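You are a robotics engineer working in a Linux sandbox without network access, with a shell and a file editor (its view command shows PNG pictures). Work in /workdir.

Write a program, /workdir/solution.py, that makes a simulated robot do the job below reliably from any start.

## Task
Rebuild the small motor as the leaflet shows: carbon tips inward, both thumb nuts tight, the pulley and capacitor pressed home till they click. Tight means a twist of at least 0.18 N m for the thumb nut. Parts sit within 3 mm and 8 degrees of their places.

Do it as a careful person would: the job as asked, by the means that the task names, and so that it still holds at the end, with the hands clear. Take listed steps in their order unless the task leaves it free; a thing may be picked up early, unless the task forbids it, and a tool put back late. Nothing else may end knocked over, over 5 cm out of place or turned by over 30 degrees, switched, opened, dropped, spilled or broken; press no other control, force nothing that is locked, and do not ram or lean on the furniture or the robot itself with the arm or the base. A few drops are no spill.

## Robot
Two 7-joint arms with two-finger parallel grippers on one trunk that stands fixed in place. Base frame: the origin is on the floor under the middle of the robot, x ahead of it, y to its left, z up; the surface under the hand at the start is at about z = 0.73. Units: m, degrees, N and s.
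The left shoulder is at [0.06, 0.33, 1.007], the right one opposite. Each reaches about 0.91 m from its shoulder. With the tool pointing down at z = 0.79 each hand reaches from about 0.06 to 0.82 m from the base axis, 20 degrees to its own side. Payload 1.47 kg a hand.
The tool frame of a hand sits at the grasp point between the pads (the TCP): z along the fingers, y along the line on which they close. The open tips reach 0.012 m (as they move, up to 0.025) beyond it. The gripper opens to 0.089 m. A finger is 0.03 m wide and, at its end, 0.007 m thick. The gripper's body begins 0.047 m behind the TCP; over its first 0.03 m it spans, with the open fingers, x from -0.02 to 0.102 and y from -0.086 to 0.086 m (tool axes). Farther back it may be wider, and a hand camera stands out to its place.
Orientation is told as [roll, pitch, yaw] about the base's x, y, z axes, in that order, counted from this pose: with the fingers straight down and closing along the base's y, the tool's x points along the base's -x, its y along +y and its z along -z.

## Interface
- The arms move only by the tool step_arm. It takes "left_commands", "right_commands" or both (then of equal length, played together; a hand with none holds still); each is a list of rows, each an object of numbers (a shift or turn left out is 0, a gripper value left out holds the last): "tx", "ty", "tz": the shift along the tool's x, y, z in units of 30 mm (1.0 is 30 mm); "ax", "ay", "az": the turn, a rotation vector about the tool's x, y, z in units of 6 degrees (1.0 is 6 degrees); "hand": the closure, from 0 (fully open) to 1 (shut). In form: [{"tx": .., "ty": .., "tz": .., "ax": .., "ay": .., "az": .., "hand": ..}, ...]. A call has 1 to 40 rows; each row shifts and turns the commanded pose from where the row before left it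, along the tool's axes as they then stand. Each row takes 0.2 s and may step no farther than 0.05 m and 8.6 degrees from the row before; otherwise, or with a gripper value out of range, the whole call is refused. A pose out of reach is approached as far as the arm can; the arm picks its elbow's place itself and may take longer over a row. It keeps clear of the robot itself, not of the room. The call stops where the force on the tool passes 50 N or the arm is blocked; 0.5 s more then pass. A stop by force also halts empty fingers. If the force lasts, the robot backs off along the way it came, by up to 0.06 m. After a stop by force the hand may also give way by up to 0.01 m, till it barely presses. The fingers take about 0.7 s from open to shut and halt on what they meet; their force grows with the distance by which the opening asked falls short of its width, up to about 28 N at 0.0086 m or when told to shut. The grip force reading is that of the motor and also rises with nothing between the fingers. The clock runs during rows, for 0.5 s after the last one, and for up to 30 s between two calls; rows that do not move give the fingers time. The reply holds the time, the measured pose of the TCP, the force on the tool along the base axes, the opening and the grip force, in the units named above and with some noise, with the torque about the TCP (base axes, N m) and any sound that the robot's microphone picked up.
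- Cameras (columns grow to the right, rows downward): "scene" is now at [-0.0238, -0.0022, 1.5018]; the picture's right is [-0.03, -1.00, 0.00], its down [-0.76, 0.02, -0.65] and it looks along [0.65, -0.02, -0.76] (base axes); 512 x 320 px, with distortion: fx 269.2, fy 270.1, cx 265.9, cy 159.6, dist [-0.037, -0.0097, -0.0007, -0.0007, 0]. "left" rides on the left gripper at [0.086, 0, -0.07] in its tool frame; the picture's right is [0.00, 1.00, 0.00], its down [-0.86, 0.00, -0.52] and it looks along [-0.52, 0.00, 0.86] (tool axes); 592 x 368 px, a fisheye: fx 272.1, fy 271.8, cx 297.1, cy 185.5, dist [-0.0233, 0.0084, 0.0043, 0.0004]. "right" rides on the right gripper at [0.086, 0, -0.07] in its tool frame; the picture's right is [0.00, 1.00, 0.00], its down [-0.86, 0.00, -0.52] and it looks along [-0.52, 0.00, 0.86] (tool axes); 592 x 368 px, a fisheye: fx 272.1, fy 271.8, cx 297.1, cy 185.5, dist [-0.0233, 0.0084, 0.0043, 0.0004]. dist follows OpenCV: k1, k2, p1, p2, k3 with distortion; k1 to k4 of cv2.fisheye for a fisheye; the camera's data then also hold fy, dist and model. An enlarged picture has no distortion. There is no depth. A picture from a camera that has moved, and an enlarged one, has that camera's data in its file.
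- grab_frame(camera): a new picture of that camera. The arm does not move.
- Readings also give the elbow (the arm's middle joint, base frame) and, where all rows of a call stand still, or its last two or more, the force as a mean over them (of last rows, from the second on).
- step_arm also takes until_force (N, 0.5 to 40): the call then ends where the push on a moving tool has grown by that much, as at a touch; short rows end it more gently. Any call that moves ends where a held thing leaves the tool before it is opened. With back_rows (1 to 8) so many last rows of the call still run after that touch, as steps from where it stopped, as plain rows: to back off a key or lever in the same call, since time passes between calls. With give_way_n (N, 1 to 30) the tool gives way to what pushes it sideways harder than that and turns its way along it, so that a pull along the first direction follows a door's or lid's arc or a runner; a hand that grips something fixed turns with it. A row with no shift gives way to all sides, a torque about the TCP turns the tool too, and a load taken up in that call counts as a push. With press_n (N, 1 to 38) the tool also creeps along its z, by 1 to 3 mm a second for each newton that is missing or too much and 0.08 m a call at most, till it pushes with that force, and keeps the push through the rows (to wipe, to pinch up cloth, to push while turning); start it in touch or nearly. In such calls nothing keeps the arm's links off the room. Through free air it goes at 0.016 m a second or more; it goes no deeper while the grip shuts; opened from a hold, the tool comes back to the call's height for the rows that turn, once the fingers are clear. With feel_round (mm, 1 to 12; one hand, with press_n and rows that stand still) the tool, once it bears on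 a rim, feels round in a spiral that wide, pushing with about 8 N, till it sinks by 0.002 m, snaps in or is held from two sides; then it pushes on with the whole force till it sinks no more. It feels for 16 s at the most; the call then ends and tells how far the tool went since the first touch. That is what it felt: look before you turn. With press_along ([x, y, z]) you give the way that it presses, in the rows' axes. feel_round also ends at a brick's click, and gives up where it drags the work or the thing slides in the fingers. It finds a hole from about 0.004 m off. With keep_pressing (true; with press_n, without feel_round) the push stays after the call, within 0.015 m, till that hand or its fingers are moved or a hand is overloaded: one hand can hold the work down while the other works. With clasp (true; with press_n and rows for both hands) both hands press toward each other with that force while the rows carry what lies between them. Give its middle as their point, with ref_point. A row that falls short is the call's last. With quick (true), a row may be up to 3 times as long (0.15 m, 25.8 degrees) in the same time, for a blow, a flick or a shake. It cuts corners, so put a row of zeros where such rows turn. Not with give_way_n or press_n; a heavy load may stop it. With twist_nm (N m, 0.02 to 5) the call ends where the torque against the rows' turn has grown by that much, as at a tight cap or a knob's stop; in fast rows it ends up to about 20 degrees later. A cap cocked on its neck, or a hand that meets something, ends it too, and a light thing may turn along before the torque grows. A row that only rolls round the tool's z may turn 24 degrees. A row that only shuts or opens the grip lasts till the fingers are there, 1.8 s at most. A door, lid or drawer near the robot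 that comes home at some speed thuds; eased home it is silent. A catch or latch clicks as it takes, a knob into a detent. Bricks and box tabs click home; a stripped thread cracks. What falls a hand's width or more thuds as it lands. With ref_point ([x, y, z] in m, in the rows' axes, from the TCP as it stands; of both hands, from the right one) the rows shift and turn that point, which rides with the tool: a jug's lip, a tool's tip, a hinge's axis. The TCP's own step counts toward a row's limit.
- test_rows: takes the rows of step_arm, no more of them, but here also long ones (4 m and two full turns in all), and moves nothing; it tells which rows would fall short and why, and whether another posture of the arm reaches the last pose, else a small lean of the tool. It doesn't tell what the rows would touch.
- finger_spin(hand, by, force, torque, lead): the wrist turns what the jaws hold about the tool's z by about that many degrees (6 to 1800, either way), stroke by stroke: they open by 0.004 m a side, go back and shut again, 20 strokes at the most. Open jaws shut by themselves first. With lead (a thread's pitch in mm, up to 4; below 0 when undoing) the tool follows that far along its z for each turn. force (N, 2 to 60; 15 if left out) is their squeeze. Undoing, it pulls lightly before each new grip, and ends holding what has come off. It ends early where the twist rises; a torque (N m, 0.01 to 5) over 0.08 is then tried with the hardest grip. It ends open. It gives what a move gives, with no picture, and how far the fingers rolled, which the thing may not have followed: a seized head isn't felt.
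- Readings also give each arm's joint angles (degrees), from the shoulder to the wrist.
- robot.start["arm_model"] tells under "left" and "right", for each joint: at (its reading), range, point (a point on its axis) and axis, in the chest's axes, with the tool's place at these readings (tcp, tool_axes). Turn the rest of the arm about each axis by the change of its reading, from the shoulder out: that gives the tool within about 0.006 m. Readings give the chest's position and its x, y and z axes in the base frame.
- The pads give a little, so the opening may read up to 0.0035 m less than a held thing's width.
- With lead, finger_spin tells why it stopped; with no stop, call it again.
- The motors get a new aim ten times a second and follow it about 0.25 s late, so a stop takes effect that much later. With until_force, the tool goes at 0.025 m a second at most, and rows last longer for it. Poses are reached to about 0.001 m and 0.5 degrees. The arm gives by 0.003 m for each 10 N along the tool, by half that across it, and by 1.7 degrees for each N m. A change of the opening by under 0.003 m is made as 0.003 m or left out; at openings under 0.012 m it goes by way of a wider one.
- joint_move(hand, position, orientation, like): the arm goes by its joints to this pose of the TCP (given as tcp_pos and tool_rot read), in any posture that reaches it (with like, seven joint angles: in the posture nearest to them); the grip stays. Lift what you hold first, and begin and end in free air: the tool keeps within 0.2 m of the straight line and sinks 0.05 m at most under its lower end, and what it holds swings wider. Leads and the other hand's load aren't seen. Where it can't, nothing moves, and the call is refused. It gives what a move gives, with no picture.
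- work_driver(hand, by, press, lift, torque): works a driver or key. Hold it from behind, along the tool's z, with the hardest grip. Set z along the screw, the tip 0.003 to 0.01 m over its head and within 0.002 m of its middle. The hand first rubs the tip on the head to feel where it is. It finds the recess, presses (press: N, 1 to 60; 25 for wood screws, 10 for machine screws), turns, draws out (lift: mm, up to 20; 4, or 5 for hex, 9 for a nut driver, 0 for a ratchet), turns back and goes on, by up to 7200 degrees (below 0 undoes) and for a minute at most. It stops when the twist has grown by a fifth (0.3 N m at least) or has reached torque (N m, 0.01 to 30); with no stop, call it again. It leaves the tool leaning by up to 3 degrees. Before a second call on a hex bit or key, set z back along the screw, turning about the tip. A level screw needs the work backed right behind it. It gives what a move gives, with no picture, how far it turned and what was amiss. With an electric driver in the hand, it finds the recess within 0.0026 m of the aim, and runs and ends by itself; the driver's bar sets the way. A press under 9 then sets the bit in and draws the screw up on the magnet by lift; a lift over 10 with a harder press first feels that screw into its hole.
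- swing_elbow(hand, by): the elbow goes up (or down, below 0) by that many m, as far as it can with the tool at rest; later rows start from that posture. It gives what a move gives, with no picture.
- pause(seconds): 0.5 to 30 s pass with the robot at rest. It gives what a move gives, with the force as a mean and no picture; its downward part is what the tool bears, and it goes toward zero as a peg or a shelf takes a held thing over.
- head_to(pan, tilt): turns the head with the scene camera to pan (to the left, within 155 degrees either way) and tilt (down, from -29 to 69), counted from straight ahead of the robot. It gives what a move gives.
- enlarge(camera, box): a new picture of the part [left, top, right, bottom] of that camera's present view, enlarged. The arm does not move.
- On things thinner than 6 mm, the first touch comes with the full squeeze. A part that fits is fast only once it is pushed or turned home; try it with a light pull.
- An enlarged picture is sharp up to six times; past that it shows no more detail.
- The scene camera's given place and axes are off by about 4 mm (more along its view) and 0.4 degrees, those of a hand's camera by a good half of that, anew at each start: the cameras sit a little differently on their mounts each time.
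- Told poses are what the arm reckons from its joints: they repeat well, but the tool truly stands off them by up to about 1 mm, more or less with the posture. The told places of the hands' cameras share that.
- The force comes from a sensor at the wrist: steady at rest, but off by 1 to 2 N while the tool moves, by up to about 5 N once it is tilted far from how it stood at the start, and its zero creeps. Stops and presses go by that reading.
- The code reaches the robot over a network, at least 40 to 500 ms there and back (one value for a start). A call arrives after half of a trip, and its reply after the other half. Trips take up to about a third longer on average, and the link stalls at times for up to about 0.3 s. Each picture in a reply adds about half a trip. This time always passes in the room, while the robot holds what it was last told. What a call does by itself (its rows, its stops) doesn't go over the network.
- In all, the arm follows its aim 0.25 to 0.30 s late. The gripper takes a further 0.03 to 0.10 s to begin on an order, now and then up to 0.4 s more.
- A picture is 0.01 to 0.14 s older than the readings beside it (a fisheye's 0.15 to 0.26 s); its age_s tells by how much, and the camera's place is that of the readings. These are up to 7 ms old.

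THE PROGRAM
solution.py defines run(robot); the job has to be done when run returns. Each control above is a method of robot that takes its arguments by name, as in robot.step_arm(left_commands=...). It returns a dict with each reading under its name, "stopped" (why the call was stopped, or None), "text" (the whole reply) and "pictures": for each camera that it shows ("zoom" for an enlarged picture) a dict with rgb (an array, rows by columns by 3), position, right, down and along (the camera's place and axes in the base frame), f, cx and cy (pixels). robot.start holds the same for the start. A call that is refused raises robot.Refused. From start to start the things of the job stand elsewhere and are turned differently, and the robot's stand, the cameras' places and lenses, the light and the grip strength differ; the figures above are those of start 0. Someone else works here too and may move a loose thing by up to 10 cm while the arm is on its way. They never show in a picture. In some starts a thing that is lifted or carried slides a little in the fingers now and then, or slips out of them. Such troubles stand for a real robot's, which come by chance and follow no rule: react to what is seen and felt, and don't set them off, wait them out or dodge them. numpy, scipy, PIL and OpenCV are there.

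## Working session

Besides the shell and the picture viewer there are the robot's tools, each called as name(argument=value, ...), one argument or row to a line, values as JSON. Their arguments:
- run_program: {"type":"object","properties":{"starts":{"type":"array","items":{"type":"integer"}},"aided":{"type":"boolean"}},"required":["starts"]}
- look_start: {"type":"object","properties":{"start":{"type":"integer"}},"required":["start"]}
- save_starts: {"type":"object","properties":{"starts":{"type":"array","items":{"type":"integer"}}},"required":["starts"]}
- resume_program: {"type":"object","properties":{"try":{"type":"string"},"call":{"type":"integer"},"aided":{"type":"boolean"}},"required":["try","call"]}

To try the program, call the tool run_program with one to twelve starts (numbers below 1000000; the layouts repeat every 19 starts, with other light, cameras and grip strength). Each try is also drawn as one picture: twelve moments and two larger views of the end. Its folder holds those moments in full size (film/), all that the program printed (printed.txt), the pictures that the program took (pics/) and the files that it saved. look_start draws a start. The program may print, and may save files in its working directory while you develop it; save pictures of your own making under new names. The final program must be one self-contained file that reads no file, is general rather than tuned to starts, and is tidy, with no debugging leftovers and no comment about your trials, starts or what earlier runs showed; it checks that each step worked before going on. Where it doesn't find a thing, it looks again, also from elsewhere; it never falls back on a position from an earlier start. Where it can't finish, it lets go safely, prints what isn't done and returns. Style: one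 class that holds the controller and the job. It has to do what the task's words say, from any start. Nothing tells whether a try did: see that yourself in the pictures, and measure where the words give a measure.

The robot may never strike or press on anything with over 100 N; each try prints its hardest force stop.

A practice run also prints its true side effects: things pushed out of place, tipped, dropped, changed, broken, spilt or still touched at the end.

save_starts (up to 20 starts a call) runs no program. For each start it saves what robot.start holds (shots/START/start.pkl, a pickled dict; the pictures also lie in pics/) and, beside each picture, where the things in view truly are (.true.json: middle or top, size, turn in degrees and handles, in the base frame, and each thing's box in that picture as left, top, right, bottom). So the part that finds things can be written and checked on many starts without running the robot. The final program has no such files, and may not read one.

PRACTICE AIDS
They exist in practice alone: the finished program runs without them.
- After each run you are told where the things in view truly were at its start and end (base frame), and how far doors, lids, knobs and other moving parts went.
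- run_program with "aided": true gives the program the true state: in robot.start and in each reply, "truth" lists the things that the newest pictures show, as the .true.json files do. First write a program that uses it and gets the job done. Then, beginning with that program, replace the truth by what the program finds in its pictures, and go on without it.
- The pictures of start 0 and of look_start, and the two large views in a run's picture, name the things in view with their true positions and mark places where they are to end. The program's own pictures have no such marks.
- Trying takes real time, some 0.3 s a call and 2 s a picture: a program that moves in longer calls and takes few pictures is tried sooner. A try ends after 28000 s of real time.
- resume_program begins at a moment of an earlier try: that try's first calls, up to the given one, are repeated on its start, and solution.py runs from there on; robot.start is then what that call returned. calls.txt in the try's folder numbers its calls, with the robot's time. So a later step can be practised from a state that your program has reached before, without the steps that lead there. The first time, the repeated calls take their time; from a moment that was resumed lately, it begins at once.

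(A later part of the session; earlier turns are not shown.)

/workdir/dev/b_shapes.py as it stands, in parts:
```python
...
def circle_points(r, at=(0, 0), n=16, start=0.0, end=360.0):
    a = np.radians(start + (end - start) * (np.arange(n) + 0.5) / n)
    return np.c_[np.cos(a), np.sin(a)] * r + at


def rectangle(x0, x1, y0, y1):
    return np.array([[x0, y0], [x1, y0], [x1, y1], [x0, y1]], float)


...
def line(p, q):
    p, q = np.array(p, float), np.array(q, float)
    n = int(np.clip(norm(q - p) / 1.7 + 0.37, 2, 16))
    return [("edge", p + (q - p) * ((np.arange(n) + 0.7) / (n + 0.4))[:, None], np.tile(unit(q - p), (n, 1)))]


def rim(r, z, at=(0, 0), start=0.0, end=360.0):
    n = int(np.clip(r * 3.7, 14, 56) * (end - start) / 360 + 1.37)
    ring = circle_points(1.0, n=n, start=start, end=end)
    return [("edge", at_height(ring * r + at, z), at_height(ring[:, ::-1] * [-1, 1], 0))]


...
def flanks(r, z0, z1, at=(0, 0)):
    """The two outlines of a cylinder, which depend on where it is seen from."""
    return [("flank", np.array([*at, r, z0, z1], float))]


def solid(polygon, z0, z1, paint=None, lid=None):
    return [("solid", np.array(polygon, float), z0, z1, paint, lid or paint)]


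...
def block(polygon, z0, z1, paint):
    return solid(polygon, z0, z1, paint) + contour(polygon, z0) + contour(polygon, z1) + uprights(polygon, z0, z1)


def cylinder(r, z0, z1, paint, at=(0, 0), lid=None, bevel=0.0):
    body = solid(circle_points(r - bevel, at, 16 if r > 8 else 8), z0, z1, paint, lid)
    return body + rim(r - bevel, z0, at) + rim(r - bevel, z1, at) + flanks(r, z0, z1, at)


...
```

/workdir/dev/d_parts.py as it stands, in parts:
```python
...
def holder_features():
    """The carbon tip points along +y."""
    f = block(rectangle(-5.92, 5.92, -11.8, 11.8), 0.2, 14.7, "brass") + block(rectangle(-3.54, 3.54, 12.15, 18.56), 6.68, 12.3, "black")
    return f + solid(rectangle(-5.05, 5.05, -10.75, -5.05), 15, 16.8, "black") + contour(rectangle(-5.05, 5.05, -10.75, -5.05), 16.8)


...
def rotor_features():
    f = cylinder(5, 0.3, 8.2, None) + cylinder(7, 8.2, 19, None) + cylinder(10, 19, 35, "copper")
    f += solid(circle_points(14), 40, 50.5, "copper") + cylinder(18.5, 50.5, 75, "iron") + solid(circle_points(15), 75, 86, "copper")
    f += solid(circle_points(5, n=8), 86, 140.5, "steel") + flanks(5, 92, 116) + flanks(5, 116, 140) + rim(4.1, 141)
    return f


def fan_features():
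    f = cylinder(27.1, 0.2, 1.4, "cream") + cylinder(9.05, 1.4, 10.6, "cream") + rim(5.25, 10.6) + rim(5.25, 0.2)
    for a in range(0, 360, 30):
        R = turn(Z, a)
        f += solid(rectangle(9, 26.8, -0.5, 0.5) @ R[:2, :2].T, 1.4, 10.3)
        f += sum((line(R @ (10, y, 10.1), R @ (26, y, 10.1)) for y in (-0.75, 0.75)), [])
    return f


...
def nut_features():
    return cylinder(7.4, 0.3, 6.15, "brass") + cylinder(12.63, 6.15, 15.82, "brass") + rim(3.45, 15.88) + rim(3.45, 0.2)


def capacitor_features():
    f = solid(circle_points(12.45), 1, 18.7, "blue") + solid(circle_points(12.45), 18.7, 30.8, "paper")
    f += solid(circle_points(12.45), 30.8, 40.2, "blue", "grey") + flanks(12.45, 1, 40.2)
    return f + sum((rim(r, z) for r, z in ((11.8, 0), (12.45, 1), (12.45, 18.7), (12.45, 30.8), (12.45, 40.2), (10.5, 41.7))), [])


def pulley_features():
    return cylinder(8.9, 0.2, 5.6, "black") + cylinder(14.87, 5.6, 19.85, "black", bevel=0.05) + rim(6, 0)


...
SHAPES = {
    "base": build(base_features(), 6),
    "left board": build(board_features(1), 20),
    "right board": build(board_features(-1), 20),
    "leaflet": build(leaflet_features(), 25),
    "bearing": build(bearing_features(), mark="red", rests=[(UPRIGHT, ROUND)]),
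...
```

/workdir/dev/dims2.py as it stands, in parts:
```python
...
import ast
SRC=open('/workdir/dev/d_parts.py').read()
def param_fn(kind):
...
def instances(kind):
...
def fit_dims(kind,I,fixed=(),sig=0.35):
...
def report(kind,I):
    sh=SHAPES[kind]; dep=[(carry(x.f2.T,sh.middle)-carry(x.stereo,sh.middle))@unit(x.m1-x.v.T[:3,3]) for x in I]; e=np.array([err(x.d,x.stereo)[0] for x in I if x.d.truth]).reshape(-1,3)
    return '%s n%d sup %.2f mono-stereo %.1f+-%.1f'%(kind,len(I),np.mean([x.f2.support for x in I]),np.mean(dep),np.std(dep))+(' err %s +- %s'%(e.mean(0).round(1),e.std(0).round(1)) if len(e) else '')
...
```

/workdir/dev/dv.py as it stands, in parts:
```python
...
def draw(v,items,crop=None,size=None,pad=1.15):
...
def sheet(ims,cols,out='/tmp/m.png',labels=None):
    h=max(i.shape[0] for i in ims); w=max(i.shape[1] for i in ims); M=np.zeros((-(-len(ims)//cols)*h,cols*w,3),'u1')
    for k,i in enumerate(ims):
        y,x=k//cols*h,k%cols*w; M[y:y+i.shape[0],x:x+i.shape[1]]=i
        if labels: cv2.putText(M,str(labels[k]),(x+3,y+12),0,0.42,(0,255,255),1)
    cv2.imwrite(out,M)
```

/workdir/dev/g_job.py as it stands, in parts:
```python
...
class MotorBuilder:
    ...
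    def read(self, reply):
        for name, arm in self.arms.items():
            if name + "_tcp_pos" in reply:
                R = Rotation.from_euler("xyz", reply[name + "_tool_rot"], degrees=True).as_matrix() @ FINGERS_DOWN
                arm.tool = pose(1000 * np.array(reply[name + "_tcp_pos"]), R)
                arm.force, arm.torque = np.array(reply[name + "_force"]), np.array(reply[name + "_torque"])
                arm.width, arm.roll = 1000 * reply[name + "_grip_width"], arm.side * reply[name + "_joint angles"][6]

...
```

View /tmp/m.png

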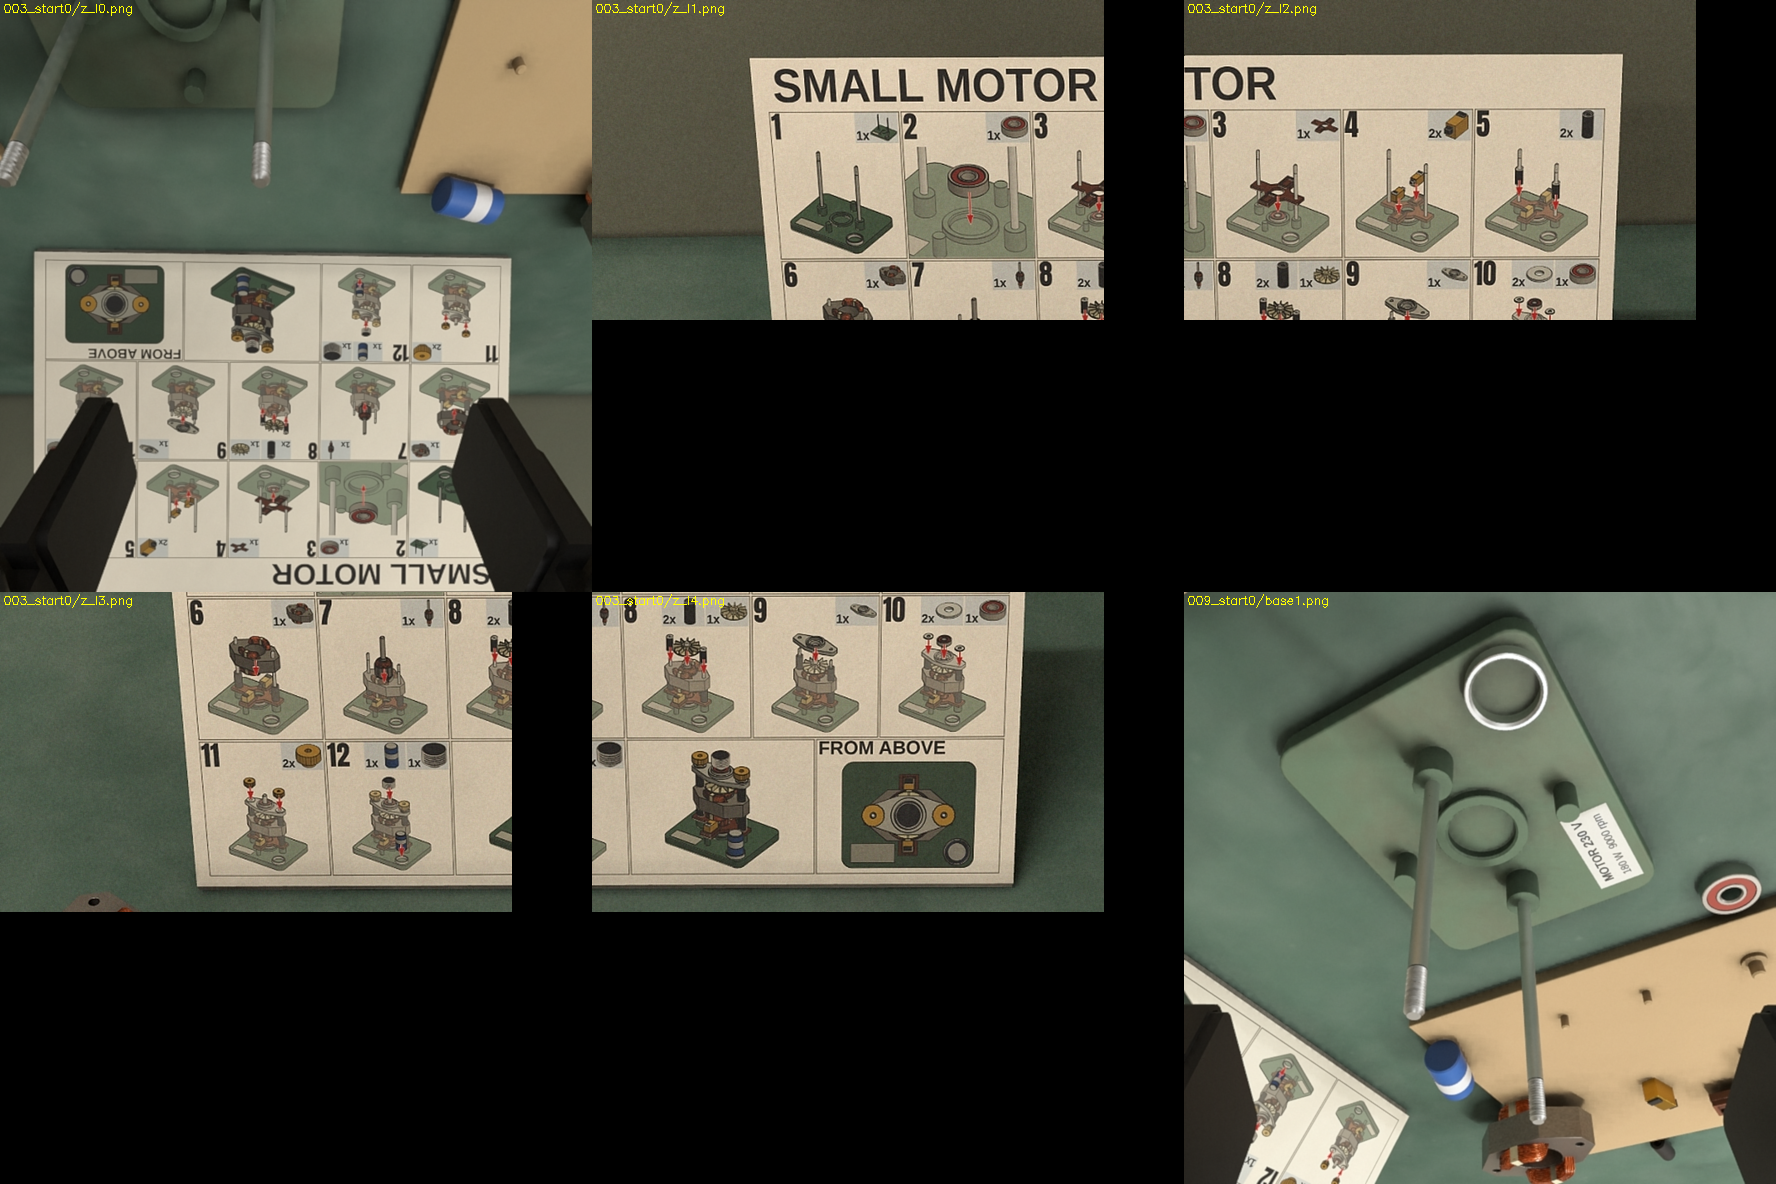

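```bash
cd /workdir/dev && export OMP_NUM_THREADS=1 && python - <<'E'
s=open('d_parts.py').read()
s=s.replace('''    f += solid(circle_points(14), 40, 50.5, "copper") + cylinder(18.5, 50.5, 75, "iron") + solid(circle_points(15), 75, 86, "copper")
    f += solid(circle_points(5, n=8), 86, 140.5, "steel") + flanks(5, 92, 116) + flanks(5, 116, 140) + rim(4.1, 141)
    return f
''','''    f += solid(circle_points(14), 40, 50.5, "copper") + cylinder(18.5, 50.5, 75, "iron") + solid(circle_points(15), 75, 85, "copper")
    f += solid(circle_points(6.9, n=8), 85, 89) + rim(6.9, 89) + solid(circle_points(4.95, n=8), 89, 140.1, "steel")
    return f + flanks(4.95, 89, 116) + flanks(4.95, 116, 140.1) + rim(4.95, 140.1) + rim(4.1, 140.95)
''')
s=s.replace('''    f = solid(circle_points(12.45), 1, 18.7, "blue") + solid(circle_points(12.45), 18.7, 30.8, "paper")
    f += solid(circle_points(12.45), 30.8, 40.2, "blue", "grey") + flanks(12.45, 1, 40.2)
    return f + sum((rim(r, z) for r, z in ((11.8, 0), (12.45, 1), (12.45, 18.7), (12.45, 30.8), (12.45, 40.2), (10.5, 41.7))), [])''',
'''    f = solid(circle_points(12.47), 0.5, 18.95, "blue") + solid(circle_points(12.47), 18.95, 31.15, "paper")
    f += solid(circle_points(12.47), 31.15, 41, "blue", "grey") + flanks(12.47, 1, 40.6)
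    return f + sum((rim(r, z) for r, z in ((11.75, 0), (12.47, 1), (12.47, 18.95), (12.47, 31.15), (12.47, 40.6), (10.5, 42))), [])''')
s=s.replace('cylinder(8.9, 0.2, 5.6, "black") + cylinder(14.87, 5.6, 19.85,','cylinder(9, 0.2, 5.8, "black") + cylinder(14.87, 5.8, 19.7,')
s=s.replace('cylinder(7.4, 0.3, 6.15, "brass") + cylinder(12.63, 6.15, 15.82, "brass") + rim(3.45, 15.88)','cylinder(7.4, 0.3, 6.25, "brass") + cylinder(12.63, 6.25, 15.9, "brass") + rim(3.45, 16)')
s=s.replace('0.2, 14.7, "brass") + block(rectangle(-3.54, 3.54, 12.15,','0.2, 14.65, "brass") + block(rectangle(-3.54, 3.54, 12.2,')
s=s.replace('line(R @ (10, y, 10.1), R @ (26, y, 10.1))','line(R @ (10, y, 10), R @ (26, y, 10))')
open('d_parts.py','w').write(s)
E
cat > /tmp/t1.py <<'E'
__name__='x'
exec(open('/workdir/dev/dims2.py').read())
I=instances('rotor'); print(report('rotor',I)); print(fit_dims('rotor',I,(),0.6))
ims=[draw(x.v,[(SHAPES['rotor'],x.T)],0,592,0.6) for x in I[:6]]
sheet(ims,3)
E
python /tmp/t1.py
```

```text
rotor n6 sup 0.62 mono-stereo 0.1+-4.2 err [-0.3 -0.7  0.4] +- [0.6 0.7 1.3]
18.5>18.61 6.9>6.85 4.95>4.85 4.1>4.13
```

View /tmp/m.png

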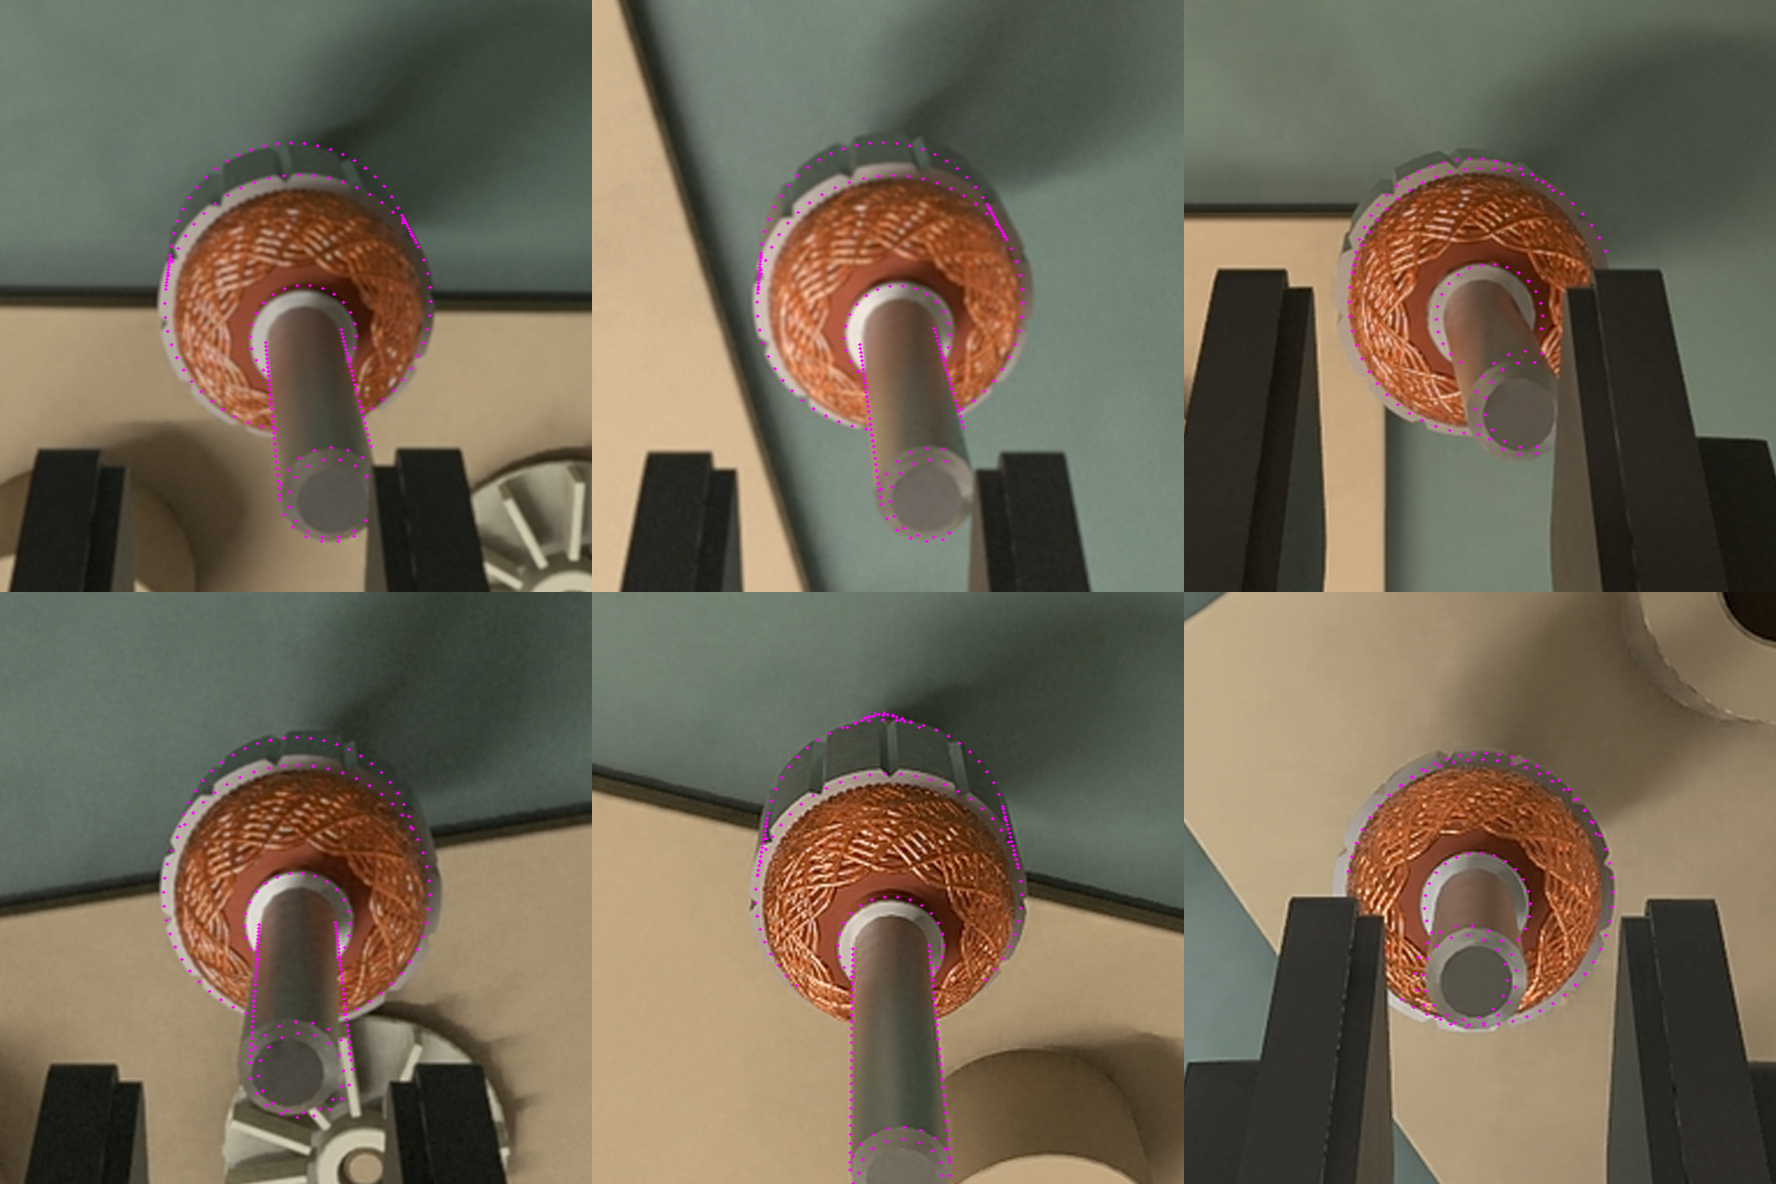

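```bash
cd /workdir/dev && export OMP_NUM_THREADS=1 && python - <<'E'
s=open('d_parts.py').read()
s=s.replace('''cylinder(18.5, 50.5, 75, "iron") + solid(circle_points(15), 75, 85, "copper")''','''cylinder(19.3, 50.5, 75, "iron") + solid(circle_points(15), 75, 85, "copper")''')
s=s.replace('''+ rim(6.9, 89) + solid(circle_points(4.95, n=8), 89, 140.1, "steel")
    return f + flanks(4.95, 89, 116) + flanks(4.95, 116, 140.1) + rim(4.95, 140.1) + rim(4.1, 140.95)''','''+ rim(6.9, 89) + rim(16.8, 78) + solid(circle_points(4.95, n=8), 89, 139.5, "steel")
    return f + flanks(4.95, 89, 116) + flanks(4.95, 116, 139.5) + rim(4.95, 139.5) + rim(3.5, 141)''')
open('d_parts.py','w').write(s)
E
python /tmp/t1.py
```

```text
rotor n5 sup 0.76 mono-stereo -1.2+-1.4 err [-0.5 -0.7 -0.2] +- [0.1 0.9 0.3]
19.3>19.50 6.9>6.94 16.8>17.23 4.95>4.92 3.5>3.44
```

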